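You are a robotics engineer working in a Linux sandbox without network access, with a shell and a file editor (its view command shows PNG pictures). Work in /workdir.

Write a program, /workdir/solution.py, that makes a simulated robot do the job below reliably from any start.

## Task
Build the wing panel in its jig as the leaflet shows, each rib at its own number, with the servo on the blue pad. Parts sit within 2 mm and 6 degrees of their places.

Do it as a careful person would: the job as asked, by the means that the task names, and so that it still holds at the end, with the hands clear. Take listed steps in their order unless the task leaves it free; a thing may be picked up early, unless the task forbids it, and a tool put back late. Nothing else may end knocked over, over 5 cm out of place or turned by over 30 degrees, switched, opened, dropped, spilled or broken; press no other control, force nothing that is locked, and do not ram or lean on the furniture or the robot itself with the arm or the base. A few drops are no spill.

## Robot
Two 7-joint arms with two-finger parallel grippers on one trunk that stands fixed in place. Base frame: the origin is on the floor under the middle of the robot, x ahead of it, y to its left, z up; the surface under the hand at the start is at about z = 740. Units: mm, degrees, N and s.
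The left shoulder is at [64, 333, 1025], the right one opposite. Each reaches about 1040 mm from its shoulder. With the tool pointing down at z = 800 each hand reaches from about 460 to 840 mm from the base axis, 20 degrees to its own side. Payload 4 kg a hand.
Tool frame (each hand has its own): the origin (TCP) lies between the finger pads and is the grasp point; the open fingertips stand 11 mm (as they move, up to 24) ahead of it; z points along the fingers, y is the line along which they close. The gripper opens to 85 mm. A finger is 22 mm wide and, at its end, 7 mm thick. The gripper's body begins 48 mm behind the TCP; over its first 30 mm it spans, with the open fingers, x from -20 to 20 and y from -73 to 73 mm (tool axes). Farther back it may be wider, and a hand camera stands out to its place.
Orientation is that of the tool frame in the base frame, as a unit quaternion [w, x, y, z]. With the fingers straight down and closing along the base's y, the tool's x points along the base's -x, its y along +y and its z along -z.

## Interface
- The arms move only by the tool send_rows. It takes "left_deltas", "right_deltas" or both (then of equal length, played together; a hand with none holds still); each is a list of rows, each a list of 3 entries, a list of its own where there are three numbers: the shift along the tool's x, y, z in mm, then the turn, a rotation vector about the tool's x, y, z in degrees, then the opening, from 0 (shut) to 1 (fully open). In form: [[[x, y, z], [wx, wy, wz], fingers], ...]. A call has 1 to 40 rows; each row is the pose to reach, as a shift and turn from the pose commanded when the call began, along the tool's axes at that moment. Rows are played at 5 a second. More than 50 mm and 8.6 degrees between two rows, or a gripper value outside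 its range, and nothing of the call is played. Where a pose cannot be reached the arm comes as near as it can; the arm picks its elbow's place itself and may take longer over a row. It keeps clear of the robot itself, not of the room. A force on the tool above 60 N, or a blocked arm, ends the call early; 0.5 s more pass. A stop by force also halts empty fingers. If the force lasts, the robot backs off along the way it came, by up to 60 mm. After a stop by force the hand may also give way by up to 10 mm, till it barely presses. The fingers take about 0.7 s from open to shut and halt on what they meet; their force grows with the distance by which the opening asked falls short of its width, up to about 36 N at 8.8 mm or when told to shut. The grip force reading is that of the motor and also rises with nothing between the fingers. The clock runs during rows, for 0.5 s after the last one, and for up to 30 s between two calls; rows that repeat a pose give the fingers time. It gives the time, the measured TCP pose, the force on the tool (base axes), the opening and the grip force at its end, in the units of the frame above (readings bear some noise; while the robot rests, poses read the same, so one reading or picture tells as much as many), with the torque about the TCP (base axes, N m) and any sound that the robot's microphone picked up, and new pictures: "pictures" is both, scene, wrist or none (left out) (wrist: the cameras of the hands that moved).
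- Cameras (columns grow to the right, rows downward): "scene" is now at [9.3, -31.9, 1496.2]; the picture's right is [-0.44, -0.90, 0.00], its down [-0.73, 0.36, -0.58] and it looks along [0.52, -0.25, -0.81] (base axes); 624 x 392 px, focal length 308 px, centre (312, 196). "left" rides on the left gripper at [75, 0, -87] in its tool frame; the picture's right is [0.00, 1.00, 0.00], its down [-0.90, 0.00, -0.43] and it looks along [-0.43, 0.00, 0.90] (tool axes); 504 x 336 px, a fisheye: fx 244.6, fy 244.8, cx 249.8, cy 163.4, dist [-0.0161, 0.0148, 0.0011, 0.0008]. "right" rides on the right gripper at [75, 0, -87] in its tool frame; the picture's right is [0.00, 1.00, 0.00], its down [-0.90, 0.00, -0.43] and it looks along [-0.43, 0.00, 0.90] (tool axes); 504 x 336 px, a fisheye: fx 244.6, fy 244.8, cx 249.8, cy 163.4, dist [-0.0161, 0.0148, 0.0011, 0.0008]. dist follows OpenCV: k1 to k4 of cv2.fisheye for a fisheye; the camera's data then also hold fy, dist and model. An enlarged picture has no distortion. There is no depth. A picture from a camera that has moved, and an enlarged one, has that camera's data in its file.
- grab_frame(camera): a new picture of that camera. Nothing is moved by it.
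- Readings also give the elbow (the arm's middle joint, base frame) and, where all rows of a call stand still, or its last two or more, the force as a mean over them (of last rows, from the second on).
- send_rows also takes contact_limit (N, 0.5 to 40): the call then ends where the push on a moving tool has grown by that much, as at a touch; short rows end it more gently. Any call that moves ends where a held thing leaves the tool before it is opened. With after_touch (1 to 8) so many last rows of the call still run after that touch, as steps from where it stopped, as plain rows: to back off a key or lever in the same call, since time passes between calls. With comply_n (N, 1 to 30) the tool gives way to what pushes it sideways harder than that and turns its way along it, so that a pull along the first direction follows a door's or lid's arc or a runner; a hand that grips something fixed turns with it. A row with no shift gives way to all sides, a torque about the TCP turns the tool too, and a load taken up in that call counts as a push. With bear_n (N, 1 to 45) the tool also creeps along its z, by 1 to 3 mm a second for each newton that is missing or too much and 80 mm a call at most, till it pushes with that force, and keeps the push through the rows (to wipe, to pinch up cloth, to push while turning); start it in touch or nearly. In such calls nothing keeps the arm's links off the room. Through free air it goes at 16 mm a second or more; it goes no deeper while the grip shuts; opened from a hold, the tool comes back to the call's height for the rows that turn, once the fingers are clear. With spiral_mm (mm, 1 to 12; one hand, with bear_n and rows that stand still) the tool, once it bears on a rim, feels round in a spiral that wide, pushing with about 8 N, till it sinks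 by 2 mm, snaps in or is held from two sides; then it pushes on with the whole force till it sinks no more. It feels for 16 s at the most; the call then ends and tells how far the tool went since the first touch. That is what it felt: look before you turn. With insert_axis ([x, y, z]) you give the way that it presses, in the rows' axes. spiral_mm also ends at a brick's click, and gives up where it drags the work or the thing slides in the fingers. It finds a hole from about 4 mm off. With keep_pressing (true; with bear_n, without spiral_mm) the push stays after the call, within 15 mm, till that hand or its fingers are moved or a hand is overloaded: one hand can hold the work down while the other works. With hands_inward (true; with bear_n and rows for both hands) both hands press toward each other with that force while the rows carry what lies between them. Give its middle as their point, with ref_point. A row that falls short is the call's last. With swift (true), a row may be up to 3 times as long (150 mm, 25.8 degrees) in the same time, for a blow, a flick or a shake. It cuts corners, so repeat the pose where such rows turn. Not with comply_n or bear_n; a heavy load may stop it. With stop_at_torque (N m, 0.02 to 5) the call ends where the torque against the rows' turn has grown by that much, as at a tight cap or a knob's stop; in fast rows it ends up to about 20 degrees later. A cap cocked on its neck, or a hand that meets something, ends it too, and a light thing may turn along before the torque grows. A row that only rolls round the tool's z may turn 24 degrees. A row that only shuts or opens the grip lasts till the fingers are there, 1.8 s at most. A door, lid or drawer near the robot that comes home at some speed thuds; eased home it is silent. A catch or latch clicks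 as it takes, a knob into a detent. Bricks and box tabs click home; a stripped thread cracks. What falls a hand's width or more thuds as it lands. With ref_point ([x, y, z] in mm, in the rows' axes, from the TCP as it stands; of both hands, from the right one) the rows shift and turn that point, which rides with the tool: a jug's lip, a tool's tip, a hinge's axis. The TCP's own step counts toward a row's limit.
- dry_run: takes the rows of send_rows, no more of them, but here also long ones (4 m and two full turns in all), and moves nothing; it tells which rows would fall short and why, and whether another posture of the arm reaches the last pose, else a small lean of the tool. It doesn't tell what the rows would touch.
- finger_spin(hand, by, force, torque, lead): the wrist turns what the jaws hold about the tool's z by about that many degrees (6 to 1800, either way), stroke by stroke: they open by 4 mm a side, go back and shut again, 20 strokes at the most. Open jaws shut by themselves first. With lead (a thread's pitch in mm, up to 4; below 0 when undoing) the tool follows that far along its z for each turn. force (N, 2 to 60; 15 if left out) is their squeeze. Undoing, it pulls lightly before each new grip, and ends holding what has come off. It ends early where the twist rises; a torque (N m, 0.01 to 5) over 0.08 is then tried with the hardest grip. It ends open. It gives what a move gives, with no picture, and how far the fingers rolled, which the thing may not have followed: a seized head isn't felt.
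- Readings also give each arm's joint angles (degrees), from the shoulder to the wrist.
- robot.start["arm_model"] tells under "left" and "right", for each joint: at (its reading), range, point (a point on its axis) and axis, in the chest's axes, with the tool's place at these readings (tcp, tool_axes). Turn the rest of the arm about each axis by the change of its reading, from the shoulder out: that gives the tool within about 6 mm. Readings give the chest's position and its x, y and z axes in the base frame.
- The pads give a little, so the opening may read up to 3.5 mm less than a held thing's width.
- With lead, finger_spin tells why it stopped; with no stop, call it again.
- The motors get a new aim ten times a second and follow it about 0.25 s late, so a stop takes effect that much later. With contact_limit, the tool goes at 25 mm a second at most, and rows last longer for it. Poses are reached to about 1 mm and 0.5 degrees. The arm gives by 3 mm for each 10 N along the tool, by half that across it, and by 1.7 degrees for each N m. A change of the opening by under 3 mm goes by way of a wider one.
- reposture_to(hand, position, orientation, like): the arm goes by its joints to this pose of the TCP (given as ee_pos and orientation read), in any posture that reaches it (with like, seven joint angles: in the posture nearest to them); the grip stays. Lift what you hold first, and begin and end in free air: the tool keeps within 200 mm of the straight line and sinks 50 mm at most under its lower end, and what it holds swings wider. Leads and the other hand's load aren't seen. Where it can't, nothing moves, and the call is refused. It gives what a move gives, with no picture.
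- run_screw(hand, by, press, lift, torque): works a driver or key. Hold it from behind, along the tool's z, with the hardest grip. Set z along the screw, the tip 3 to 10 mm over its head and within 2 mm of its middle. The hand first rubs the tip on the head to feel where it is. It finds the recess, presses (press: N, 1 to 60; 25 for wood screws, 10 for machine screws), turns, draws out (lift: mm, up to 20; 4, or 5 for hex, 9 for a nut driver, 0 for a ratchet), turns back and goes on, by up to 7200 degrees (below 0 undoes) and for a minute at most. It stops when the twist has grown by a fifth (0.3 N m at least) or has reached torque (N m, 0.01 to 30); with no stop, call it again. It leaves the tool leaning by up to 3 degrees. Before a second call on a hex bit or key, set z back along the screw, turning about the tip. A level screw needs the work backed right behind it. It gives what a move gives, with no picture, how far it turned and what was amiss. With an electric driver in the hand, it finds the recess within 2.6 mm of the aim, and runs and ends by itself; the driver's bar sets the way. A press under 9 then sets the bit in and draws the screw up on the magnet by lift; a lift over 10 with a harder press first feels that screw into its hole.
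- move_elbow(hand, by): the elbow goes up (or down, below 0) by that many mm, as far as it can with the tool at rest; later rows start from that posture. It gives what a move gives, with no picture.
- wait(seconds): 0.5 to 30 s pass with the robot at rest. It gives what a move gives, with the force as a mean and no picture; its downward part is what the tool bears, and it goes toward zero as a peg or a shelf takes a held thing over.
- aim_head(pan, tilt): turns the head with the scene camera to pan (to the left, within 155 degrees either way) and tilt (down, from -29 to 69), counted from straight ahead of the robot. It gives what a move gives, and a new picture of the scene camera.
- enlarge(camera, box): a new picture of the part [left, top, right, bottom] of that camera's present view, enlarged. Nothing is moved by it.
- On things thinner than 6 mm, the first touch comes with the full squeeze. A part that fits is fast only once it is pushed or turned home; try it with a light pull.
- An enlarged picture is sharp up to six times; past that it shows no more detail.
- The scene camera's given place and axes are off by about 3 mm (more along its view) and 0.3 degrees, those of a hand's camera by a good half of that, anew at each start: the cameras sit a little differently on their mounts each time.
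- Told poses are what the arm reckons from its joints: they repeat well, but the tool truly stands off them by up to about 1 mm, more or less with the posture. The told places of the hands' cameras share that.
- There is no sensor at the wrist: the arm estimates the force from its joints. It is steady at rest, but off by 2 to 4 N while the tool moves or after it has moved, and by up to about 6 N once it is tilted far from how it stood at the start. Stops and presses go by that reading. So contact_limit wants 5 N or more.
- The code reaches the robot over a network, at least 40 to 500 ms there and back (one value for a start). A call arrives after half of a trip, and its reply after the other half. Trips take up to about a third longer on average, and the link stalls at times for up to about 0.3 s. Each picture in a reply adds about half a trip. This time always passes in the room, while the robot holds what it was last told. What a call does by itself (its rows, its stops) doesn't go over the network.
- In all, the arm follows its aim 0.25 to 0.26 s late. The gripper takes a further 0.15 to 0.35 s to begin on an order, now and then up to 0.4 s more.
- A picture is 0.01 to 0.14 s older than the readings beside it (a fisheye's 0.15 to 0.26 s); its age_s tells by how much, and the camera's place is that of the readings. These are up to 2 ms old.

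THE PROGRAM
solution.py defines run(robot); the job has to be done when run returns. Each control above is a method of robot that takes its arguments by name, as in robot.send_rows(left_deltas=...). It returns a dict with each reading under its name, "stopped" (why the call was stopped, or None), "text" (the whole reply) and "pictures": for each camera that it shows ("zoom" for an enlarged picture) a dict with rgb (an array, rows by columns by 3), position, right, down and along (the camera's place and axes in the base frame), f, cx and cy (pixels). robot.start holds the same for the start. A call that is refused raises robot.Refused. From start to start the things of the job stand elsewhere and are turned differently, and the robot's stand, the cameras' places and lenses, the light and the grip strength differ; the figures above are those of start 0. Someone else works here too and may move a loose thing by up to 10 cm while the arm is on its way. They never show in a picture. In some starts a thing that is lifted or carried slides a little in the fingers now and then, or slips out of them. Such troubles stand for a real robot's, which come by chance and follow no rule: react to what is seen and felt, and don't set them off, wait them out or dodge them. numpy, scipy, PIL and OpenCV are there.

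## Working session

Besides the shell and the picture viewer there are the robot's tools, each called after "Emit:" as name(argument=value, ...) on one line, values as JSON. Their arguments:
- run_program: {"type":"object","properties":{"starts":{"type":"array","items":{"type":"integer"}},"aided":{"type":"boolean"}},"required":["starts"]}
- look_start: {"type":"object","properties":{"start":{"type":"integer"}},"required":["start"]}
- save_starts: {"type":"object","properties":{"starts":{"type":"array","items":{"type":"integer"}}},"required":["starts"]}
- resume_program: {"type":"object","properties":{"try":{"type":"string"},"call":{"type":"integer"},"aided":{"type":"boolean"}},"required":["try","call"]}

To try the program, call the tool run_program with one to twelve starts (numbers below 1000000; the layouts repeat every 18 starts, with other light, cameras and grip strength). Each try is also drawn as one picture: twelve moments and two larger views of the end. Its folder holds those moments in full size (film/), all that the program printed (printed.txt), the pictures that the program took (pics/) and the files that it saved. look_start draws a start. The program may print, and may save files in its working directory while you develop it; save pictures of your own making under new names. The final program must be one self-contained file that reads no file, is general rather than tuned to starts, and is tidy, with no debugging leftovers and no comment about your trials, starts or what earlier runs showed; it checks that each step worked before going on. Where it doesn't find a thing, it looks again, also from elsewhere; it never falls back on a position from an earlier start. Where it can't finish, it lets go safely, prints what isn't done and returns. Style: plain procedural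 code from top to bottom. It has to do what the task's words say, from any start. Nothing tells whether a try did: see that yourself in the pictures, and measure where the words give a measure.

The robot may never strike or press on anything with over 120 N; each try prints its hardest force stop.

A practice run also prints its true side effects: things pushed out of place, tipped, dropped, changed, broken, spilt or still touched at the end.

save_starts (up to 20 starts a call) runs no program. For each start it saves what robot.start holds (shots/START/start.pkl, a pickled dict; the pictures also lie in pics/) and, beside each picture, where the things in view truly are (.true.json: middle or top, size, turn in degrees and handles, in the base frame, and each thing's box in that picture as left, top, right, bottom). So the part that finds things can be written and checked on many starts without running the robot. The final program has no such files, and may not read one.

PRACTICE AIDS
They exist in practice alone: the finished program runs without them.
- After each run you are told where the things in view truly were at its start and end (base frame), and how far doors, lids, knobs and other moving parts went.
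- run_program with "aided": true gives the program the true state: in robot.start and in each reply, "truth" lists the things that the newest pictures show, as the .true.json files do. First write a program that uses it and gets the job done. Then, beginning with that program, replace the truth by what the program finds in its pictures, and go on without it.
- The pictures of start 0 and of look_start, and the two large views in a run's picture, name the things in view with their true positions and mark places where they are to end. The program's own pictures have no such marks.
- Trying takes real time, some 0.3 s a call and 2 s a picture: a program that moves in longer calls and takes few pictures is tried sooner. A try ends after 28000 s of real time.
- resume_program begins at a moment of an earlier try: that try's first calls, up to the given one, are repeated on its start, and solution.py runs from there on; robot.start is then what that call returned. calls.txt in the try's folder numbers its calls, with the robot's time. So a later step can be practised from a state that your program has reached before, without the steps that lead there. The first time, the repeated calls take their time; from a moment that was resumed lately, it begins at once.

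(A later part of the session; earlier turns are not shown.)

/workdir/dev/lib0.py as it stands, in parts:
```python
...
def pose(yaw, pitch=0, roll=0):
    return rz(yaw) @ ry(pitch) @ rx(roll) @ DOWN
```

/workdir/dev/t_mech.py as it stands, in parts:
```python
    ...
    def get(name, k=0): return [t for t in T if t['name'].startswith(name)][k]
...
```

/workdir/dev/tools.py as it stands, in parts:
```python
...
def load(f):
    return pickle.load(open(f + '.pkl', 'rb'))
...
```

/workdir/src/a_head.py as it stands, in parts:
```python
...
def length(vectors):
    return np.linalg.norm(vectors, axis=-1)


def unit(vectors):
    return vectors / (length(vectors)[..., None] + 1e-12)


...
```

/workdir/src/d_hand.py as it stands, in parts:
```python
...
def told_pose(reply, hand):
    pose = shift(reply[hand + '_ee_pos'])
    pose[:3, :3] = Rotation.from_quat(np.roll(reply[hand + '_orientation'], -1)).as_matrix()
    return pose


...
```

```bash
cd /workdir; cat dev/lib0.py dev/t_mech.py
```

```text
import numpy as np, cv2, pickle
from scipy.spatial.transform import Rotation as Rot

S = {}
def quat_R(q):
    return Rot.from_quat([q[1], q[2], q[3], q[0]]).as_matrix()
def R_quat(R):
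    q = Rot.from_matrix(R).as_quat(); return [float(q[3]), float(q[0]), float(q[1]), float(q[2])]
def rz(a): return Rot.from_euler('z', a, degrees=True).as_matrix()
def ry(a): return Rot.from_euler('y', a, degrees=True).as_matrix()
def rx(a): return Rot.from_euler('x', a, degrees=True).as_matrix()
DOWN = np.diag([-1.0, 1.0, -1.0])
def init(robot):
    S['robot'] = robot; S['last'] = robot.start; S['n'] = 0
    for h in ('left', 'right'):
        S[h] = dict(p=np.array(robot.start[h + '_ee_pos'], float), R=quat_R(robot.start[h + '_orientation']), g=1.0)
def rows_to(h, p, R, g, step=40, turn=8, hold=0):
    c = S[h]
    d = c['R'].T @ (np.array(p, float) - c['p']); w = Rot.from_matrix(c['R'].T @ R).as_rotvec(degrees=True)
    n = int(max(1, np.ceil(np.linalg.norm(d) / step), np.ceil(np.linalg.norm(w) / turn)))
    rows = [[(d * (i + 1) / n).tolist(), (w * (i + 1) / n).tolist(), g] for i in range(n)]
    return rows + [rows[-1]] * hold
def move(h, p, R=None, g=None, step=40, turn=8, hold=1, **kw):
    c = S[h]; R = c['R'] if R is None else R; g = c['g'] if g is None else g
    rows = rows_to(h, p, R, g, step, turn, hold)
    if len(rows) > 40:
        w = Rot.from_matrix(c['R'].T @ R).as_rotvec()
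        move(h, (c['p'] + np.array(p)) / 2, c['R'] @ Rot.from_rotvec(w / 2).as_matrix(), g, step, turn, 0)
        return move(h, p, R, g, step, turn, hold, **kw)
    r = S['robot'].send_rows(**{h + '_deltas': rows}, **kw)
    c['p'] = np.array(p, float); c['R'] = R; c['g'] = g
    if r['stopped'] or 'out of reach' in r['text']:
        c['p'] = np.array(r[h + '_ee_pos'], float); c['R'] = quat_R(r[h + '_orientation'])
    S['last'] = r
    print(h, np.round(p, 1), '->', r[h + '_ee_pos'], r[h + '_orientation'], r[h + '_force'], r[h + '_finger_gap'], r['stopped'], r[h + '_joint angles'], 't', r['time_s'])
    return r

def project(cam, P):
    P = np.atleast_2d(np.array(P, float)) - cam['position']
    x, y, z = P @ cam['right'], P @ cam['down'], P @ cam['along']
    if cam.get('model') == 'fisheye':
        r = np.hypot(x, y) + 1e-9; t = np.arctan2(r, z); k = cam['dist']
        td = t * (1 + k[0] * t**2 + k[1] * t**4 + k[2] * t**6 + k[3] * t**8)
        return np.c_[cam['cx'] + cam['f'] * td * x / r, cam['cy'] + cam['fy'] * td * y / r]
    return np.c_[cam['cx'] + cam['f'] * x / z, cam['cy'] + cam['f'] * y / z]
def zoom(h, cam, P, half):
    u, v = project(cam, P)[0]
    H, W = cam['rgb'].shape[:2]
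    box = [int(max(0, u - half)), int(max(0, v - half)), int(min(W, u + half)), int(min(H, v + half))]
    r = S['robot'].enlarge(camera=h, box=box)
    return r['pictures']['zoom']
def save(name, pic):
    pickle.dump(pic, open(name + '.pkl', 'wb'))
    cv2.imwrite(name + '.png', pic['rgb'][:, :, ::-1])
CAM = np.array([75, 0, -87.0])
def cam_to(h, C, R, **kw):
    return move(h, np.array(C, float) - R @ CAM, R, pictures='wrist', **kw)['pictures'][h]
def pose(yaw, pitch=0, roll=0):
    return rz(yaw) @ ry(pitch) @ rx(roll) @ DOWN
LOG = []
def log(*a):
    LOG.append(' '.join(str(x) for x in a)); open('log.txt', 'w').write('\n'.join(LOG))
def mv(h, p, R=None, g=None, **kw):
    import io, contextlib
    with contextlib.redirect_stdout(io.StringIO()):
        r = move(h, p, R, g, **kw)
    c = S[h]
    log(h, np.round(p, 1), 'res', np.round(np.array(r[h + '_ee_pos']) - p, 2), np.round(Rot.from_matrix(quat_R(r[h + '_orientation']) @ c['R'].T).as_rotvec(degrees=True), 2), 'F', r[h + '_force'], 'gap', r[h + '_finger_gap'], r['stopped'], r['time_s'], [l for l in r['text'].split('\n') if 'sound' in l or 'short' in l or 'heard' in l])
    return r
def keep(name, pic, r=None):
    r = r or S['last']
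    pic = dict(pic); pic['state'] = {k: v for k, v in r.items() if k not in ('pictures', 'text')}
    save(name, pic)
def zoom_pts(h, cam, P, margin=8):
    uv = project(cam, P); H, W = cam['rgb'].shape[:2]
    c = (uv.min(0) + uv.max(0)) / 2; half = min(H / 2, max(42, np.ptp(uv, axis=0).max() / 2 + margin))
    c = np.clip(c, half, [W - half, H - half])
    return S['robot'].enlarge(camera=h, box=[int(c[0] - half), int(c[1] - half), int(c[0] + half), int(c[1] + half)])['pictures']['zoom']
def run(robot):
    init(robot)
    T = robot.start['truth']
    T = T if isinstance(T, list) else T['things']
    rib = [t for t in T if t['name'] == 'wing rib' and t['size'][1] == 122][0]
    J = np.array([rib['centre'][0] + 82, rib['centre'][1] - 325, 767.0])
    mv('left', [400, 480, 1080])
    mv('left', [420, 480, 1080], pose(90, 50))
    mv('right', [480, -400, 1020], pose(90))
    mv('right', [480, -350, 1000], pose(180))
    def get(name, k=0): return [t for t in T if t['name'].startswith(name)][k]
    jobs = [('dark', get('dark'), 0, 10, 0, 2), ('red', get('red'), 52, 10, 0, 1), ('le', get('lead'), -46.4, 10, 0, -1), ('te', get('trail'), 114.7, 10, -8.97, -2)]
    for n in range(1, 10):
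        jobs.append(('rib%d' % n, [t for t in T if t['name'] == 'wing rib' and t['size'][1] == 176 - 6 * n][0], 0, 10, 0, 9))
    jobs += [('carbon', get('carbon'), 0, 26, 0, -1), ('st0', get('spruce'), -22.8, 24, 0, -1), ('st1', get('spruce', 1), 24, 26, 0, -1)]
    for name, t, X, Z, yaw, dz in jobs:
        c = np.array(t['centre']); isrib = name.startswith('rib'); foot = t['foot_top_z'][0]
        tip = np.array([c[0] - t['size'][1] / 2 + 68, c[1], foot + dz]) if isrib else np.array([c[0] - 19, c[1], foot + dz])
        for th in range(0, 40, 5):
            R = pose(180, th); P = tip - R[:, 2] * 24
            if np.linalg.norm(P - R[:, 2] * 309.5 - [64, -333, 1025]) < 715: break
        w = t['size'][0] if isrib else t['size'][1]
        g = (w + 12) / 85
        log('=====', name, th)
        r = mv('right', P + [0, 0, 60], R, g, hold=3, pictures='wrist'); keep(name + '_pre', r['pictures']['right'])
        mv('right', P, step=15, hold=2)
        mv('right', P, g=0, hold=3)
        mv('right', P + [0, 0, 55], step=15)
        if isrib:
            Y = 190 - 38 * int(name[3]); Q = J + [26, Y, Z + dz]; Rq = R; L = t['size'][1]
            C = J + [30, max(250, Y + 260), 200]; Rl = pose(90, 65); pts = J + np.array([[-55, Y, 0], [-30 + L, Y, 0], [-55, Y, 50], [-30 + L, Y, 50]])
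        else:
            Q = J + [X, 0, Z + dz] + rz(yaw) @ [0, -19, 0]; Rq = rz(90 + yaw) @ R
            C = J + [max(-150, 300 - J[0]), 270, 210]; Rl = pose(90, 50); pts = J + np.array([[X, 190, 10], [X, -20, 30]])
        Q = Q - Rq[:, 2] * 24
        mv('right', Q + [0, 0, 50], Rq)
        r = mv('left', C - Rl @ CAM, Rl)
        hov = 17 if isrib else 12
        mv('right', Q + [0, 0, hov], step=15, hold=3)
        r = S['last']; e = Q + [0, 0, hov] - r['right_ee_pos']
        r = mv('right', Q + [0, 0, hov] + e, hold=3, pictures='wrist'); keep(name + '_hov_r', r['pictures']['right'])
        lc = robot.grab_frame(camera='left')['pictures']['left']; keep(name + '_hov_lf', lc)
        keep(name + '_hov_l', zoom_pts('left', lc, pts))
        r = mv('right', Q + e - [0, 0, 3], step=3, hold=0, contact_limit=8)
        r = mv('right', S['right']['p'], hold=2, pictures='wrist'); keep(name + '_down_r', r['pictures']['right'])
        log('DEPTH', name, np.round(np.array(r['right_ee_pos']) - Q, 2)); print(name, np.round(np.array(r['right_ee_pos']) - Q, 2), r['right_force'])
        keep(name + '_down_l', zoom_pts('left', lc, pts))
        mv('right', S['right']['p'], g=(w + 5) / 85, hold=3)
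        r = mv('right', Q + [0, 0, 55], step=15, hold=3, pictures='wrist'); keep(name + '_free_r', r['pictures']['right'])
        keep(name + '_free_l', zoom_pts('left', lc, pts))
        log('TRUTH', [(u['name'], (np.array(u['centre']) - J).tolist(), u['yaw'], u['tilt'], u['foot_top_z']) for u in r.get('truth', []) if u['size'] == t['size']])
        mv('left', J + [-30, 640, 330] - Rl @ CAM, Rl)
    for i, (x, y, z) in enumerate([(30, 0, 250), (30, 110, 170), (30, -110, 170)]):
        R = pose(180, 20)
        r = mv('right', J + [x, y, z] - R @ CAM, R, 1.0, hold=3, pictures='wrist'); cam = r['pictures']['right']; keep('end%d' % i, cam)
        keep('end%dz' % i, zoom_pts('right', cam, J + np.array([[x - 95, y, 10], [x + 95, y, 10]])))
```

View /workdir/start0/pics/000_scene.png

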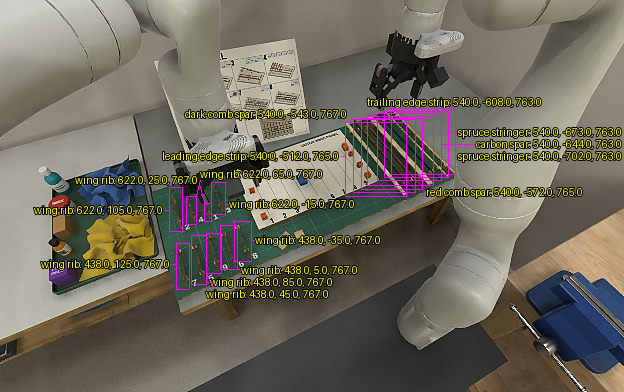

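```bash
cd /workdir; ls shots shots/1 shots/1/pics; ls runs/010_start3 | head -30; ls runs/010_start3/film; ls v | head -50; cat shots/1/pics/*scene*.true.json | head -c 3500; ls runs/00[2-6]*/ | head -80
```

```text
shots:
0
1
10
11
12
13
14
15
16
17
2
3
4
5
6
7
8
9

shots/1:
pics
start.pkl

shots/1/pics:
000_left.json
000_left.png
000_left.true.json
000_right.json
000_right.png
000_right.true.json
000_scene.json
000_scene.png
000_scene.true.json
calls.txt
carbon_down_l.pkl
carbon_down_l.png
carbon_down_r.pkl
carbon_down_r.png
carbon_free_l.pkl
carbon_free_l.png
carbon_free_r.pkl
carbon_free_r.png
carbon_hov_l.pkl
carbon_hov_l.png
carbon_hov_lf.pkl
carbon_hov_lf.png
carbon_hov_r.pkl
carbon_hov_r.png
carbon_pre.pkl
carbon_pre.png
dark_down_l.pkl
dark_down_l.png
dark_down_r.pkl
dark_down_r.png
dark_free_l.pkl
dark_free_l.png
dark_free_r.pkl
dark_free_r.png
dark_hov_l.pkl
dark_hov_l.png
dark_hov_lf.pkl
dark_hov_lf.png
dark_hov_r.pkl
00_0s.png
01_27s.png
02_52s.png
03_78s.png
04_101s.png
05_128s.png
06_174s.png
07_217s.png
08_272s.png
09_339s.png
10_418s.png
11_512s.png
a.png
b.png
m.png
m0.png
m1.png
m2.png
{"time_s": 0.0, "things": [{"name": "leading edge strip", "centre": [540.0, -562.0, 765.0], "size": [344.0, 8.0, 9.0], "yaw": -180.0, "tilt": 0, "foot_top_z": [761.0, 770.0], "box": [352, 133, 406, 195]}, {"name": "dark comb spar", "centre": [344.0, -496.0, 747.0], "size": [344.0, 5.0, 13.0], "yaw": 89.0, "tilt": 0, "foot_top_z": [740.0, 753.0], "box": [347, 191, 433, 230]}, {"name": "red comb spar", "centre": [540.0, -622.0, 765.0], "size": [344.0, 3.0, 9.0], "yaw": -180.0, "tilt": 0, "foot_top_z": [761.0, 770.0], "box": [365, 129, 420, 189]}, {"name": "trailing edge strip", "centre": [540.0, -658.0, 763.0], "size": [344.0, 18.0, 5.0], "yaw": -180.0, "tilt": 0, "foot_top_z":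 [761.0, 766.0], "box": [371, 127, 429, 186]}, {"name": "carbon spar", "centre": [503.0, -696.0, 751.0], "size": [344.0, 5.0, 5.0], "yaw": 5.0, "tilt": 0, "foot_top_z": [749.0, 754.0], "box": [381, 133, 439, 185]}, {"name": "spruce stringer", "centre": [650.0, -827.0, 742.0], "size": [344.0, 4.0, 4.0], "yaw": 178.0, "tilt": 0, "foot_top_z": [740.0, 744.0], "box": [390, 107, 439, 155]}, {"name": "spruce stringer", "centre": [540.0, -752.0, 763.0], "size": [344.0, 4.0, 4.0], "yaw": -180.0, "tilt": 0, "foot_top_z": [761.0, 765.0], "box": [391, 121, 441, 171]}, {"name": "wing rib", "centre": [622.0, -25.0, 767.0], "size": [3.0, 170.0, 21.0], "yaw": -90.0, "tilt": 0, "foot_top_z": [757.0, 778.0], "box": [225, 180, 240, 216]}, {"name": "wing rib", "centre": [622.0, 55.0, 767.0], "size": [3.0, 164.0, 21.0], "yaw": -90.0, "tilt": 0, "foot_top_z": [757.0, 778.0], "box": [202, 188, 215, 225]}, {"name": "wing rib", "centre": [622.0, -65.0, 767.0], "size": [3.0, 158.0, 21.0], "yaw": -90.0, "tilt": 0, "foot_top_z": [757.0, 778.0], "box": [236, 177, 251, 211]}, {"name": "wing rib", "centre": [622.0, 15.0, 767.0], "size": [3.0, 152.0, 21.0], "yaw": -90.0, "tilt": 0, "foot_top_z": [757.0, 778.0], "box": [214, 185, 227, 219]}, {"name": "wing rib", "centre": [438.0, 35.0, 767.0], "size": [3.0, 146.0, 21.0], "yaw": -90.0, "tilt": 0, "foot_top_z": [757.0, 778.0], "box": [223, 229, 237, 270]}, {"name": "wing rib", "centre": [438.0, -45.0, 767.0], "size": [3.0, 140.0, 21.0], "yaw": -90.0, "tilt": 0, "foot_top_z": [757.0, 778.0], "box": [247, 220, 263, 258]}, {"name": "wing rib", "centre": [438.0, 75.0, 767.0], "size": [3.0, 134.0, 21.0], "yaw": -90.0, "tilt": 0, "foot_top_z": [757.0, 778.0], "box": [210, 236, 223, 274]}, {"name": "wing rib", "centre": [438.0, -85.0, 767.0], "size": [3.0, 128.0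, 21.0], "yaw": -90.0, "tilt": 0, "foot_top_z": [757.0, 778.0], "box": [260, 217, 275, 251]}, {"name": "wing rib", "centre": [438.0, -5.0, 767.0], "size": [3.0, 122.0, 21.0], "yaw": -90.0, "tilt": 0, "foot_top_z": [757.0, 778.0], "box": [236, 227, 250, 261]}]}runs/002_start0/:
calls.txt
film
film.png
pics
printed.txt
solution.py

runs/003_start0/:
calls.txt
film
film.png
jig.pkl
jig.png
jig0.pkl
jig0.png
jig1.pkl
jig1.png
jig2.pkl
jig2.png
jig3.pkl
jig3.png
jig4.pkl
jig4.png
jig5.pkl
jig5.png
jig6.pkl
jig6.png
leaf.pkl
leaf.png
leaf00.pkl
leaf00.png
leaf01.pkl
leaf01.png
leaf02.pkl
leaf02.png
leaf10.pkl
leaf10.png
leaf11.pkl
leaf11.png
leaf12.pkl
leaf12.png
leaf20.pkl
leaf20.png
leaf21.pkl
leaf21.png
leaf22.pkl
leaf22.png
leaf30.pkl
leaf30.png
leaf31.pkl
leaf31.png
leaf32.pkl
leaf32.png
pics
printed.txt
solution.py

runs/004_start0/:
a.pkl
a.png
a0.pkl
a0.png
a1.pkl
a1.png
a2.pkl
a2.png
a3.pkl
a3.png
b.pkl
b.png
b0.pkl
b0.png
b1.pkl
b1.png
b2.pkl
b2.png
b3.pkl
b3.png
c.pkl
```

```bash
cd /workdir; cat dev/mont.py; cat dev/tools.py | head -60; python3 dev/mont.py v/m.png 3 runs/010_start3/end0.png runs/010_start3/end0z.png runs/010_start3/end1z.png runs/010_start3/rib5_hov_r.png runs/010_start3/rib5_hov_l.png runs/010_start3/dark_pre.png; ls runs/009_start3 runs/006_start0 runs/007_start0 runs/008_start3 | grep -v png | tr '\n' ' '
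```

```text
import sys, cv2, numpy as np
# usage: mont.py out cols [r180] files...
out, cols = sys.argv[1], int(sys.argv[2]); fs = sys.argv[3:]
rot = False; sc = 1.0
while fs[0].startswith('@'):
    if fs[0] == '@r': rot = True
    else: sc = float(fs[0][1:])
    fs = fs[1:]
ims = [cv2.imread(f) for f in fs]
if rot: ims = [i[::-1, ::-1].copy() for i in ims]
if sc != 1: ims = [cv2.resize(i, None, fx=sc, fy=sc, interpolation=cv2.INTER_AREA if sc < 1 else cv2.INTER_CUBIC) for i in ims]
H = max(i.shape[0] for i in ims); W = max(i.shape[1] for i in ims)
M = np.zeros((H * ((len(ims) + cols - 1) // cols), W * cols, 3), np.uint8)
for k, i in enumerate(ims):
    cv2.putText(i, fs[k].split('/')[-1][:-4], (3, 12), 0, 0.4, (0, 255, 255), 1)
    M[k // cols * H:k // cols * H + i.shape[0], k % cols * W:k % cols * W + i.shape[1]] = i
cv2.imwrite(out, M)
import sys, pickle, json, numpy as np, cv2
sys.path.insert(0, '/workdir/dev')
from lib0 import project
def load(f):
    return pickle.load(open(f + '.pkl', 'rb'))
def ortho(pics, O, U, V, ur, vr, res, gain=1.0, grid=5, lab=10):
    us = np.arange(ur[0], ur[1], 1 / res); vs = np.arange(vr[1], vr[0], -1 / res)
    P = np.array(O, float) + us[None, :, None] * np.array(U, float) + vs[:, None, None] * np.array(V, float)
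    out = np.zeros((len(vs), len(us), 3), np.uint8); best = np.zeros(out.shape[:2])
    for p in pics:
        uv = project(p, P.reshape(-1, 3)).reshape(len(vs), len(us), 2).astype(np.float32) - 0.5
        H, W = p['rgb'].shape[:2]
        w = np.minimum(np.minimum(uv[..., 0], W - uv[..., 0]), np.minimum(uv[..., 1], H - uv[..., 1]))
        im = cv2.remap(p['rgb'], uv[..., 0], uv[..., 1], cv2.INTER_CUBIC)
        m = w > best; out[m] = im[m]; best[m] = w[m]
    out = np.clip(out[:, :, ::-1] * float(gain), 0, 255).astype(np.uint8).copy()
    if grid:
        for u in np.arange(np.ceil(ur[0] / grid) * grid, ur[1], grid):
            for v in np.arange(np.ceil(vr[0] / grid) * grid, vr[1], grid):
                x, y = int(round((u - ur[0]) * res)), int(round((vr[1] - v) * res))
                cv2.drawMarker(out, (x, y), (255, 255, 0), cv2.MARKER_CROSS, 5, 1)
        for u in np.arange(np.ceil(ur[0] / lab) * lab, ur[1], lab):
            cv2.putText(out, '%d' % u, (int((u - ur[0]) * res) - 10, 11), 0, 0.4, (0, 255, 255), 1)
        for v in np.arange(np.ceil(vr[0] / lab) * lab, vr[1], lab):
            cv2.putText(out, '%d' % v, (0, int((vr[1] - v) * res) + 4), 0, 0.4, (0, 255, 255), 1)
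    return out
def vstack(ims):
    W = max(i.shape[1] for i in ims)
    return np.vstack([np.pad(i, ((0, 2), (0, W - i.shape[1]), (0, 0))) for i in ims])
def hstack(ims):
    H = max(i.shape[0] for i in ims)
    return np.hstack([np.pad(i, ((0, H - i.shape[0]), (0, 2), (0, 0))) for i in ims])
runs/006_start0: calls.txt f.pkl f0.pkl f100.pkl f12.pkl f25.pkl f40.pkl f70.pkl fbig.pkl film fside.pkl fsidebig.pkl own0.pkl own0z0.pkl own0z1.pkl own100.pkl own100z0.pkl own100z1.pkl own12.pkl own25.pkl own25z0.pkl own25z1.pkl own40.pkl own70.pkl pics printed.txt solution.py  runs/007_start0: calls.txt film pics printed.txt solution.py  runs/008_start3: calls.txt e.pkl e0.pkl e1.pkl e2.pkl e3.pkl e4.pkl film j.pkl j0.pkl j1.pkl k.pkl k0.pkl k1.pkl pics printed.txt r.pkl r0.pkl r1.pkl r2.pkl s.pkl s0.pkl s1.pkl s2.pkl solution.py t.pkl u.pkl  runs/009_start3: calls.txt carbon_down_l.pkl carbon_down_r.pkl carbon_free_l.pkl carbon_free_r.pkl carbon_hov_l.pkl carbon_hov_lf.pkl carbon_hov_r.pkl carbon_pre.pkl dark_down_l.pkl dark_down_r.pkl dark_free_l.pkl dark_free_r.pkl dark_hov_l.pkl dark_hov_lf.pkl dark_hov_r.pkl dark_pre.pkl end0.pkl end0z.pkl end1.pkl end1z.pkl end2.pkl end2z.pkl film h0.pkl h0z.pkl h1.pkl h1z.pkl h2.pkl h2z.pkl h3.pkl h3z.pkl h4.pkl h4z.pkl h5.pkl h5z.pkl le_down_l.pkl le_down_r.pkl le_free_l.pkl le_free_r.pkl le_hov_l.pkl le_hov_lf.pkl le_hov_r.pkl le_pre.pkl log.txt pics printed.txt red_down_l.pkl red_down_r.pkl red_free_l.pkl red_free_r.pkl red_hov_l.pkl red_hov_lf.pkl red_hov_r.pkl red_pre.pkl rib1_down_l.pkl rib1_down_r.pkl rib1_free_l.pkl rib1_free_r.pkl rib1_hov_l.pkl rib1_hov_lf.pkl rib1_hov_r.pkl rib1_pre.pkl rib2_down_l.pkl rib2_down_r.pkl rib2_free_l.pkl rib2_free_r.pkl rib2_hov_l.pkl rib2_hov_lf.pkl rib2_hov_r.pkl rib2_pre.pkl rib3_down_l.pkl rib3_down_r.pkl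 rib3_free_l.pkl rib3_free_r.pkl rib3_hov_l.pkl rib3_hov_lf.pkl rib3_hov_r.pkl rib3_pre.pkl rib4_down_l.pkl rib4_down_r.pkl rib4_free_l.pkl rib4_free_r.pkl rib4_hov_l.pkl rib4_hov_lf.pkl rib4_hov_r.pkl rib4_pre.pkl rib5_down_l.pkl rib5_down_r.pkl rib5_free_l.pkl rib5_free_r.pkl rib5_hov_l.pkl rib5_hov_lf.pkl rib5_hov_r.pkl rib5_pre.pkl rib6_down_l.pkl rib6_down_r.pkl rib6_free_l.pkl rib6_free_r.pkl rib6_hov_l.pkl rib6_hov_lf.pkl rib6_hov_r.pkl rib6_pre.pkl rib7_down_l.pkl rib7_down_r.pkl rib7_free_l.pkl rib7_free_r.pkl rib7_hov_l.pkl rib7_hov_lf.pkl rib7_hov_r.pkl rib7_pre.pkl rib8_down_l.pkl rib8_down_r.pkl rib8_free_l.pkl rib8_free_r.pkl rib8_hov_l.pkl rib8_hov_lf.pkl rib8_hov_r.pkl rib8_pre.pkl rib9_down_l.pkl rib9_down_r.pkl rib9_free_l.pkl rib9_free_r.pkl rib9_hov_l.pkl rib9_hov_lf.pkl rib9_hov_r.pkl rib9_pre.pkl solution.py st0_down_l.pkl st0_down_r.pkl st0_free_l.pkl st0_free_r.pkl st0_hov_l.pkl st0_hov_lf.pkl st0_hov_r.pkl st0_pre.pkl st1_down_l.pkl st1_down_r.pkl st1_free_l.pkl st1_free_r.pkl st1_hov_l.pkl st1_hov_lf.pkl st1_hov_r.pkl st1_pre.pkl te_down_l.pkl te_down_r.pkl te_free_l.pkl te_free_r.pkl te_hov_l.pkl te_hov_lf.pkl te_hov_r.pkl te_pre.pkl 
```

View /workdir/v/m.png

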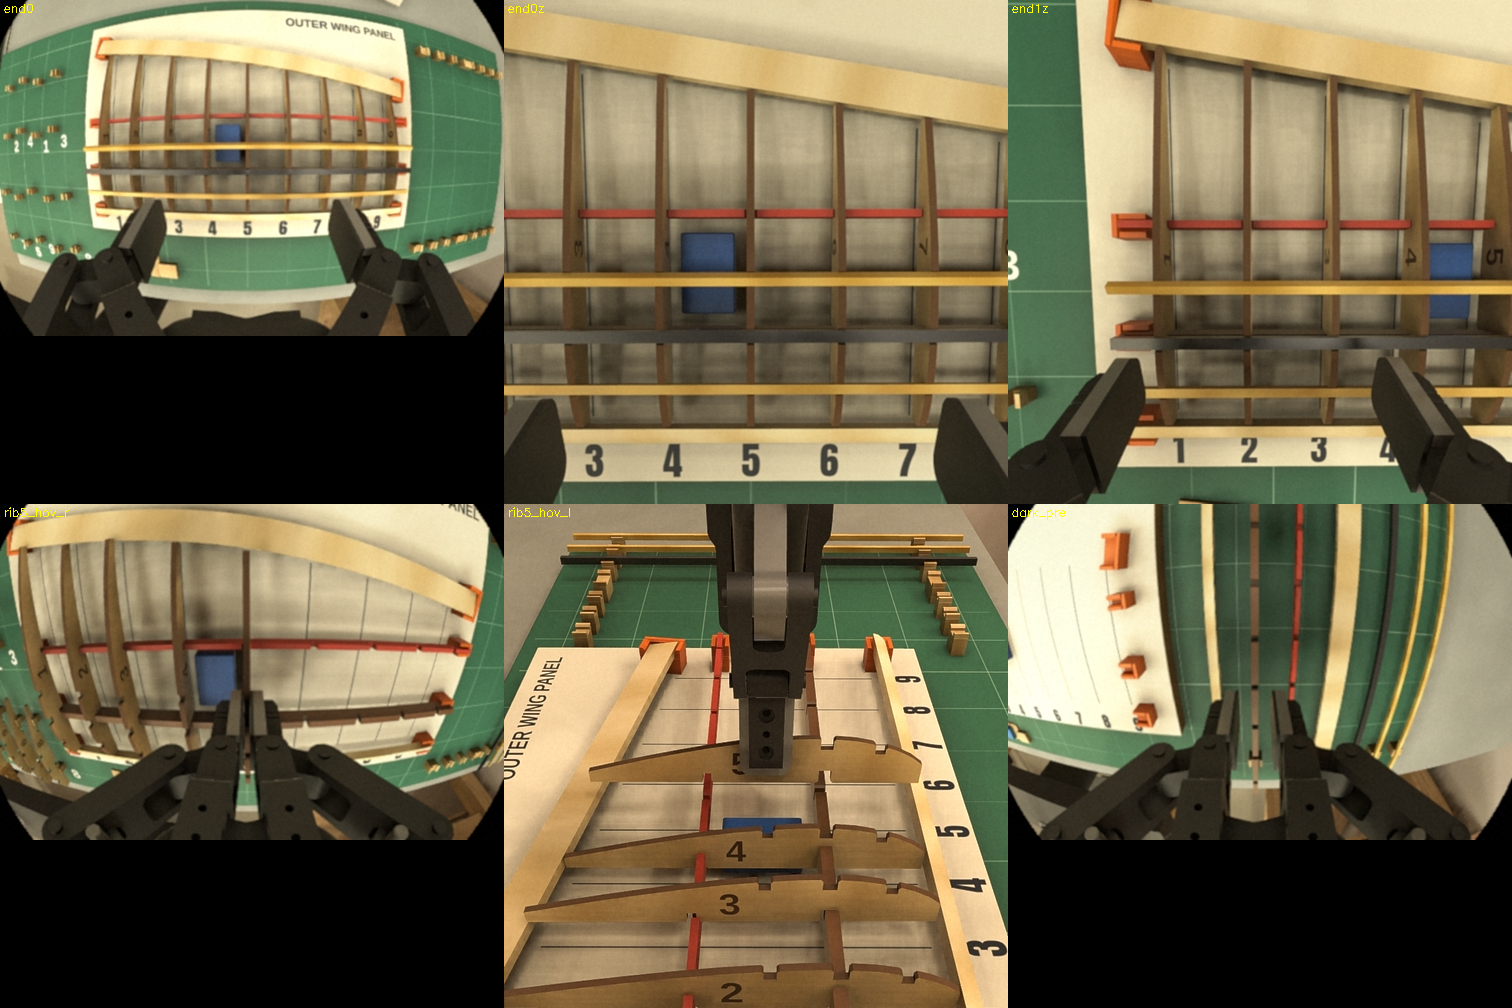

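View /workdir/runs/003_start0/leaf.png

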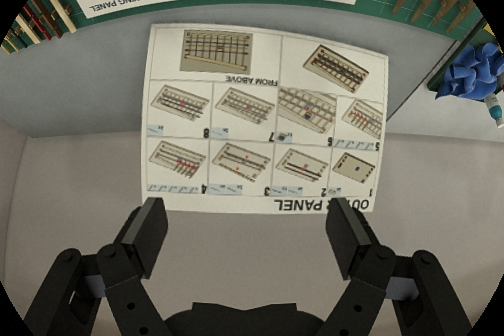

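```bash
cd /workdir; python3 dev/mont.py v/m.png 3 runs/009_start3/h[0-5]z.png; python3 dev/mont.py v/m1.png 3 runs/008_start3/s[0-2].png runs/008_start3/t.png runs/008_start3/u.png runs/008_start3/s.png; python3 dev/mont.py v/m2.png 4 @r @0.75 runs/003_start0/leaf[0-3][0-2].png; python3 - <<'E'
import json,glob
for s in range(18):
    seen={}
    for f in glob.glob(f'/workdir/shots/{s}/pics/*.true.json'):
        for t in json.load(open(f))['things']:
            if 'servo' in t['name']: seen=t
    print(s,seen)
E
```

```text
0 {}
1 {}
2 {}
3 {}
4 {}
5 {}
6 {}
7 {}
8 {}
9 {}
10 {}
11 {}
12 {}
13 {}
14 {}
15 {}
16 {}
17 {}
```

View /workdir/v/m.png

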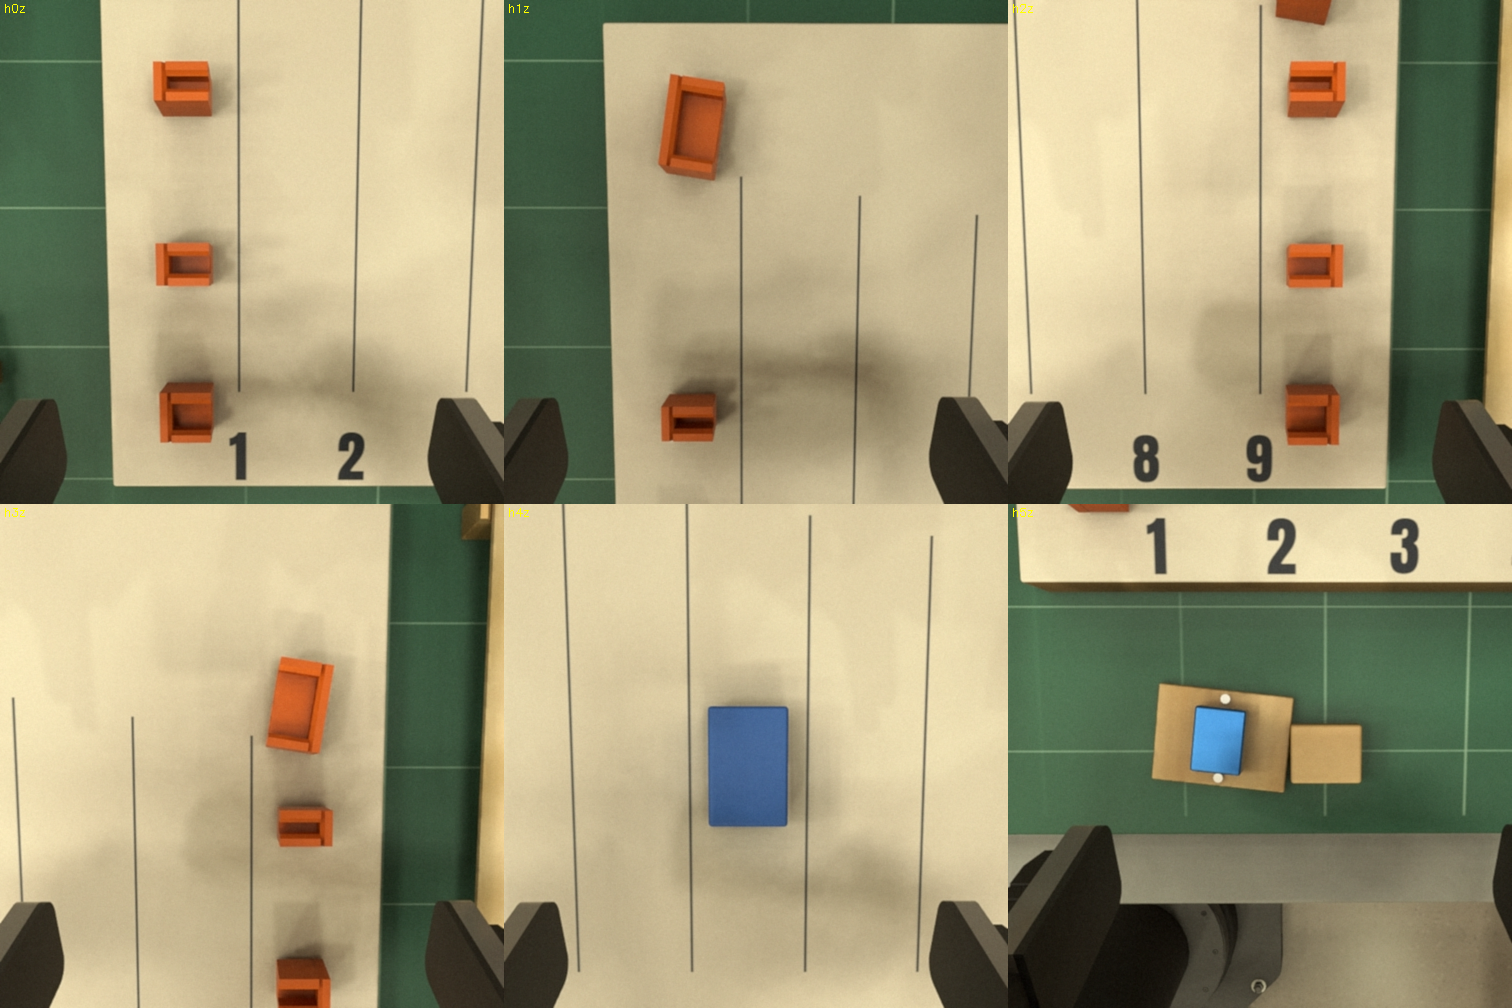

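View /workdir/v/m1.png

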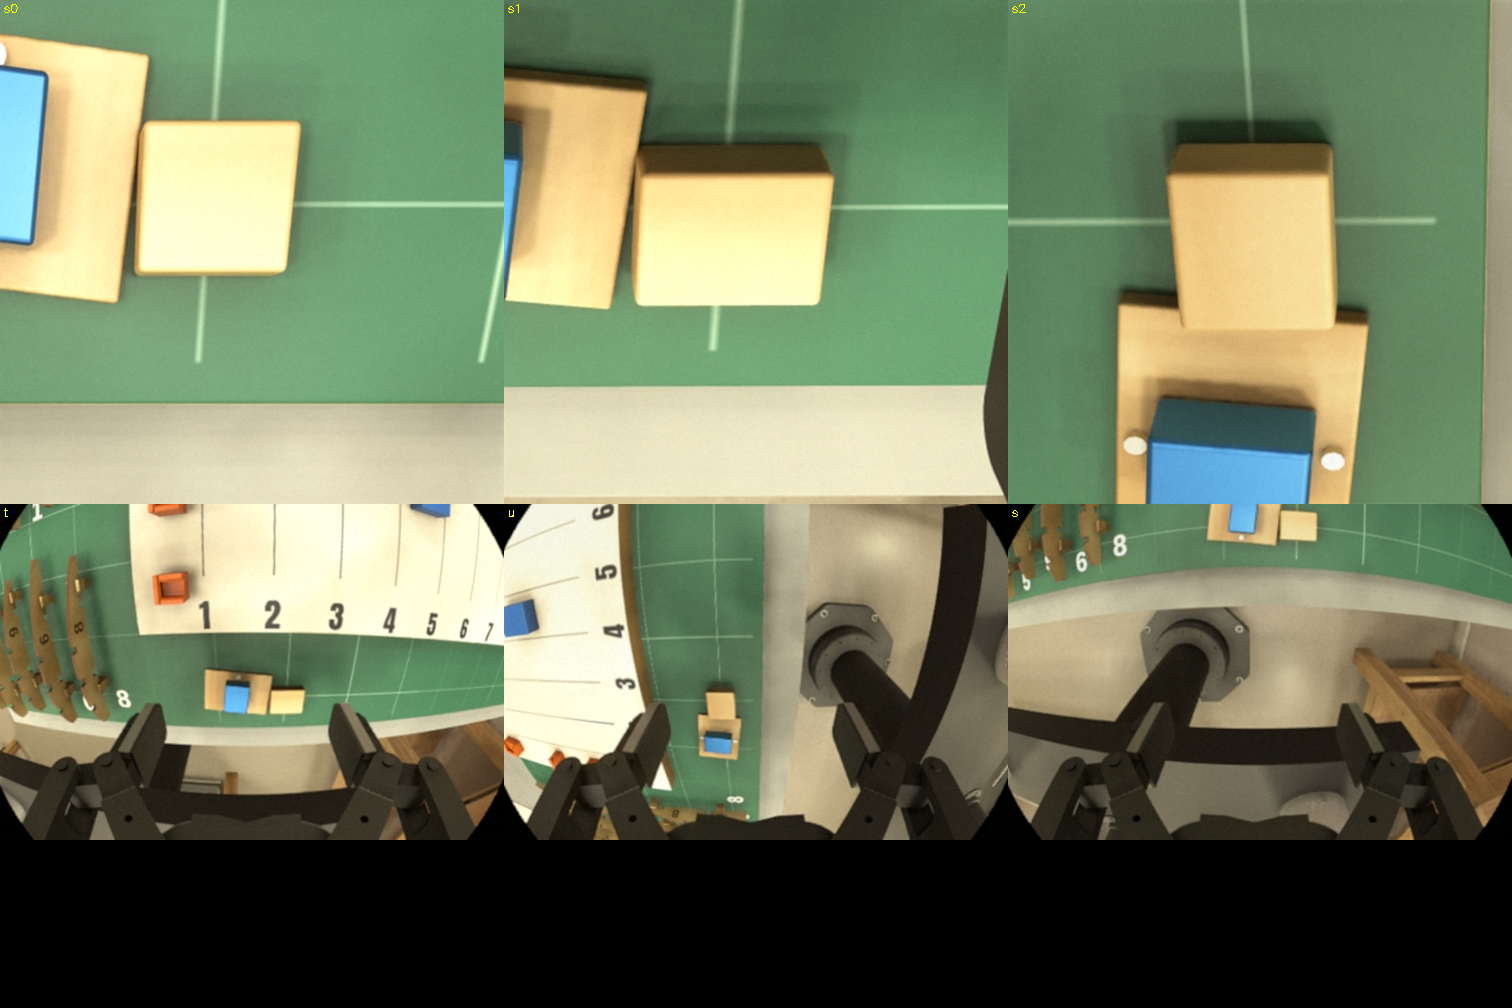

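View /workdir/v/m2.png

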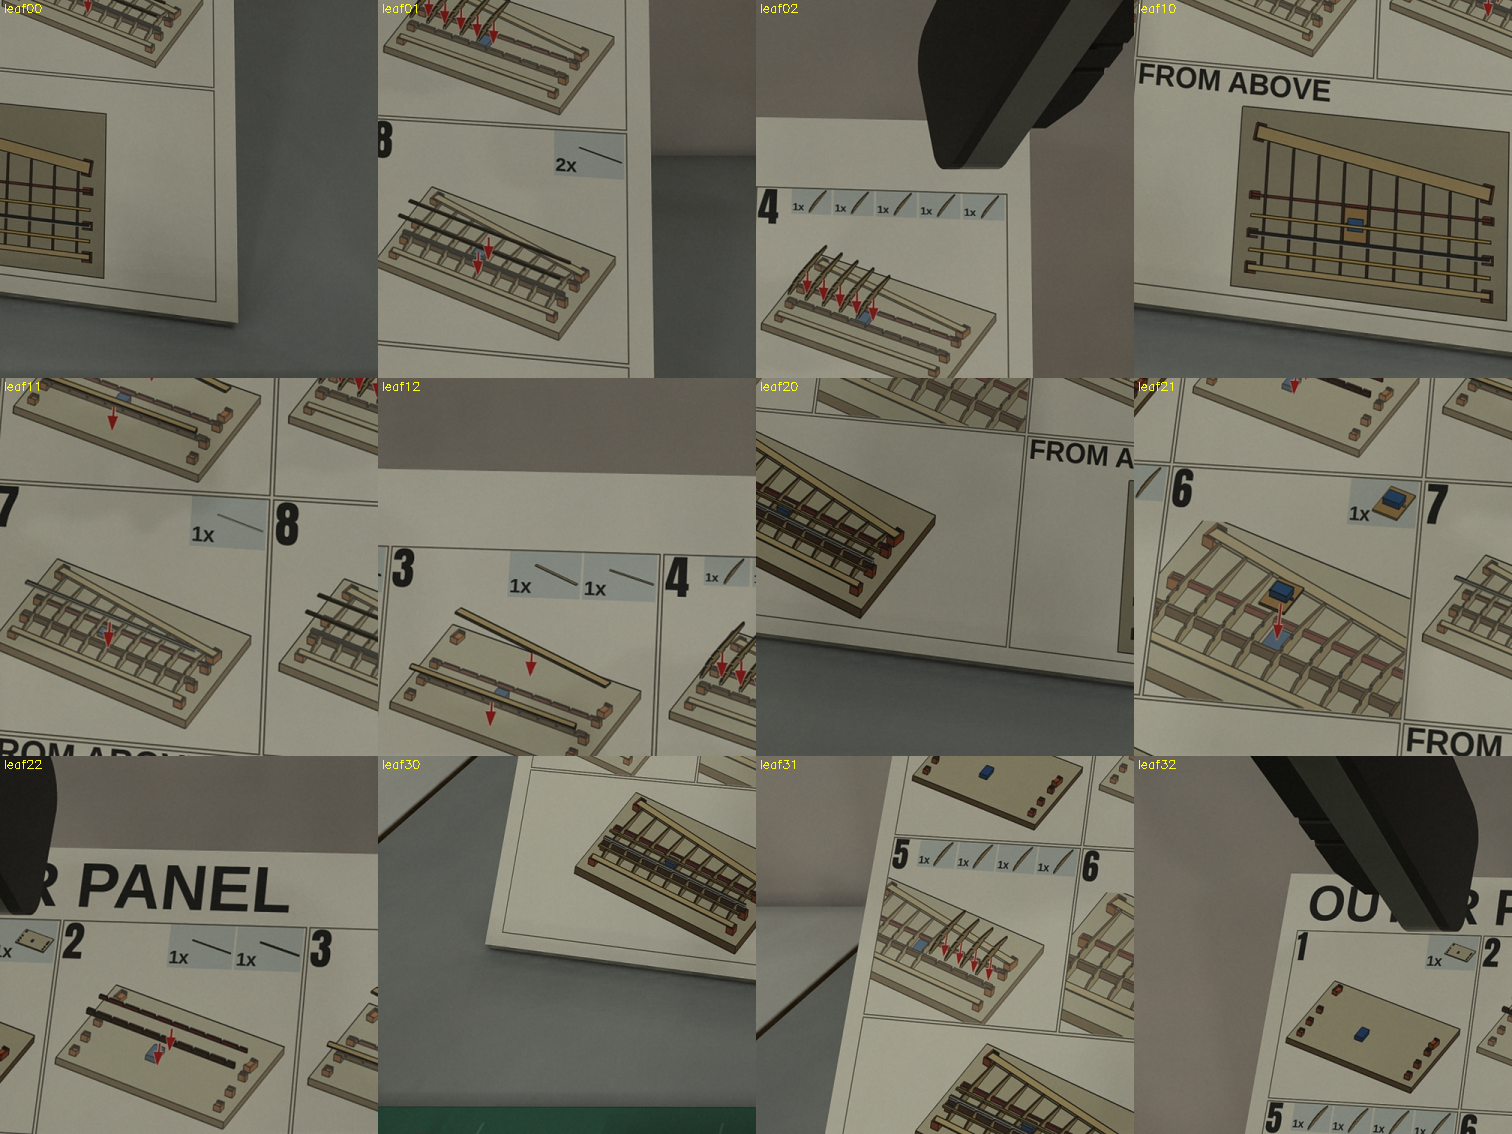

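```bash
cd /workdir; cat > /tmp/q7.py <<'E'
exec(open('/workdir/dev/off.py').read())
st=pickle.load(open('/workdir/shots/3/start.pkl','rb'))
am=st['arm_model']
for h in ('left','right'):
    print(h,{k:(v if k!='joints' else '') for k,v in am[h].items()} if isinstance(am[h],dict) else am[h])
    break
print([k for k in st])
def q7(sh,pose,el=None):
    w=pose[:3,3]-309.5*pose[:3,2]; d=length(w-sh); u=unit(w-sh)
    if el is None:
        a,b=420,400
        along=(a*a-b*b+d*d)/(2*d); up=unit(UP-u*u[2]); el=sh+u*along+up*np.sqrt(max(0,a*a-along**2))
    f=unit(w-el); z=pose[:3,2]
    return np.degrees(np.arctan2(-f@pose[:3,1],f@pose[:3,0])), np.degrees(np.arccos(f@z)), el
for f in sorted(glob.glob('/workdir/runs/010_start3/*_hov_r.pkl'))[::2]+glob.glob('/workdir/runs/008_start3/[a-z].pkl'):
    s=pickle.load(open(f,'rb')).get('state')
    if s is None: continue
    for h,sg in(('left',1),('right',-1)):
        sh=np.array([62,334*sg,1025.]); p=told_pose(s,h); w=p[:3,3]-309.5*p[:3,2]
        a=q7(sh,p); b=q7(sh,p,np.array(s[h+'_elbow']))
        print(f.split('/')[-1][:8],h,s[h+'_joint angles'],'nom %.0f %.0f true %.0f %.0f'%(a[0],a[1],b[0],b[1]),'L %.0f %.0f'%(length(s[h+'_elbow']-sh),length(s[h+'_elbow']-w)),np.round(s[h+'_elbow']-a[2]))
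for s in (4,7,6,8,10,11):
    seen={}
    for f in glob.glob(f'/workdir/shots/{s}/pics/*scene.true.json'):
        print(s,[(t['name'][:8],t['centre'],t['yaw'],t['tilt'],t['foot_top_z']) for t in json.load(open(f))['things'] if t['foot_top_z'][0] not in (757,761)])
E
python3 /tmp/q7.py
```

```text
left {'at': [35.32, 49.0, -15.68, 39.17, 11.79, 92.8, 134.8], 'range': [[-175.0, 175.0], [-126.0, 126.0], [-175.0, 175.0], [2.0, 145.0], [-175.0, 175.0], [-117.0, 117.0], [-175.0, 175.0]], 'point': [[60.0, 330.0, -128.4], [63.1, 334.4, 0.0], [196.4, 247.8, 138.0], [321.4, 151.7, 277.3], [463.8, -0.3, 289.0], [538.3, -75.4, 294.3], [538.2, -75.6, 126.8]], 'axis': [[0.0, 0.0, -1.0], [0.5781, 0.816, 0.0], [0.6158, -0.4363, 0.6561], [0.7012, 0.6831, -0.204], [0.7043, -0.7081, 0.0497], [0.709, 0.7052, 0.0002], [0.0007, -0.0005, -1.0]], 'slides': [False, False, False, False, False, False, False], 'tcp': [538.3, -75.7, -15.2], 'tool_axes': [[-1.0, -0.0007, -0.0007], [-0.0007, 1.0, -0.0005], [0.0007, -0.0005, -1.0]]}
['stopped', 'text', 'time_s', 'left_ee_pos', 'left_orientation', 'left_force', 'left_ft_torque', 'left_finger_gap', 'left_grasp_force', 'left_joint angles', 'left_elbow', 'right_ee_pos', 'right_orientation', 'right_force', 'right_ft_torque', 'right_finger_gap', 'right_grasp_force', 'right_joint angles', 'right_elbow', 'chest position', 'chest axes', 'head pan, tilt', 'pictures', 'arm_model']
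carbon_h left [-2.3, 57.3, -59.0, 118.2, -23.4, -6.9, 86.8] nom 139 39 true -83 8 L 419 314 [ 206.  124. -150.]
carbon_h right [-23.4, 38.5, -22.5, 99.7, 19.7, 45.5, 81.4] nom -98 47 true -80 46 L 418 314 [ 67. -81. -55.]
le_hov_r left [-2.3, 57.1, -59.0, 118.0, -26.6, -6.7, 90.1] nom 139 39 true -82 7 L 419 314 [ 205.  122. -148.]
le_hov_r right [-24.0, 35.5, -20.1, 109.8, 18.3, 37.4, 83.2] nom -100 42 true -81 38 L 418 314 [ 72. -76. -50.]
rib1_hov left [-25.2, 74.3, -60.2, 95.4, -20.3, 25.3, 108.4] nom 145 65 true 106 25 L 418 315 [  78.  215. -190.]
rib1_hov right [13.6, 39.0, 3.5, 94.1, -3.6, 46.7, -8.1] nom 12 49 true 10 47 L 420 315 [ 70.  21. -47.]
rib3_hov left [-16.2, 75.8, -61.7, 92.2, -19.6, 19.4, 104.1] nom 143 61 true 100 19 L 418 314 [ 107.  200. -195.]
rib3_hov right [4.5, 38.2, 2.5, 95.8, -2.1, 46.0, -1.1] nom 4 49 true 3 46 L 419 314 [ 73.   8. -47.]
rib5_hov left [-6.6, 76.7, -61.6, 86.4, -19.6, 15.8, 100.4] nom 140 56 true 96 16 L 419 315 [ 128.  176. -190.]
rib5_hov right [-5.2, 38.3, 1.3, 95.7, -1.1, 45.8, 7.0] nom -5 48 true -5 46 L 420 314 [ 73.  -7. -47.]
rib7_hov left [-5.3, 76.9, -61.7, 85.3, -18.6, 15.7, 99.0] nom 140 55 true 95 15 L 418 314 [ 130.  172. -190.]
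rib7_hov right [-14.4, 39.9, 0.5, 92.2, -0.5, 48.1, 15.1] nom -14 50 true -14 48 L 418 315 [ 68. -20. -49.]
rib9_hov left [-5.5, 77.4, -62.5, 85.3, -15.6, 15.4, 96.5] nom 140 55 true 92 15 L 419 315 [ 131.  174. -194.]
rib9_hov right [-22.7, 42.2, 0.0, 87.3, 0.0, 50.1, 22.7] nom -22 51 true -21 50 L 418 314 [ 62. -30. -52.]
st1_hov_ left [-2.1, 57.1, -58.5, 118.2, -19.9, -6.8, 83.2] nom 139 39 true -88 7 L 419 314 [ 204.  122. -148.]
st1_hov_ right [-22.0, 40.6, -22.0, 95.0, 19.2, 47.9, 81.9] nom -98 48 true -80 48 L 419 314 [ 65. -79. -56.]
4 [('carbon s', [549.0, -733.0, 750.0], -16.0, 8, [740.0, 759.0]), ('spruce s', [544.0, -748.0, 748.0], -20.0, 6, [740.0, 756.0])]
7 [('trailing', [630.0, -830.0, 742.0], -12.0, 0, [740.0, 745.0])]
6 [('spruce s', [669.0, -780.0, 747.0], 157.0, 4, [740.0, 754.0])]
8 [('carbon s', [734.0, -755.0, 751.0], 159.0, 0, [749.0, 754.0]), ('spruce s', [684.0, -774.0, 750.0], 167.0, 11, [740.0, 760.0]), ('spruce s', [663.0, -778.0, 750.0], -13.0, 10, [740.0, 759.0])]
10 [('spruce s', [579.0, -724.0, 750.0], 164.0, 10, [740.0, 761.0])]
11 [('spruce s', [443.0, -813.0, 742.0], 24.0, 0, [740.0, 744.0]), ('spruce s', [483.0, -823.0, 742.0], -155.0, 0, [740.0, 744.0])]
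```

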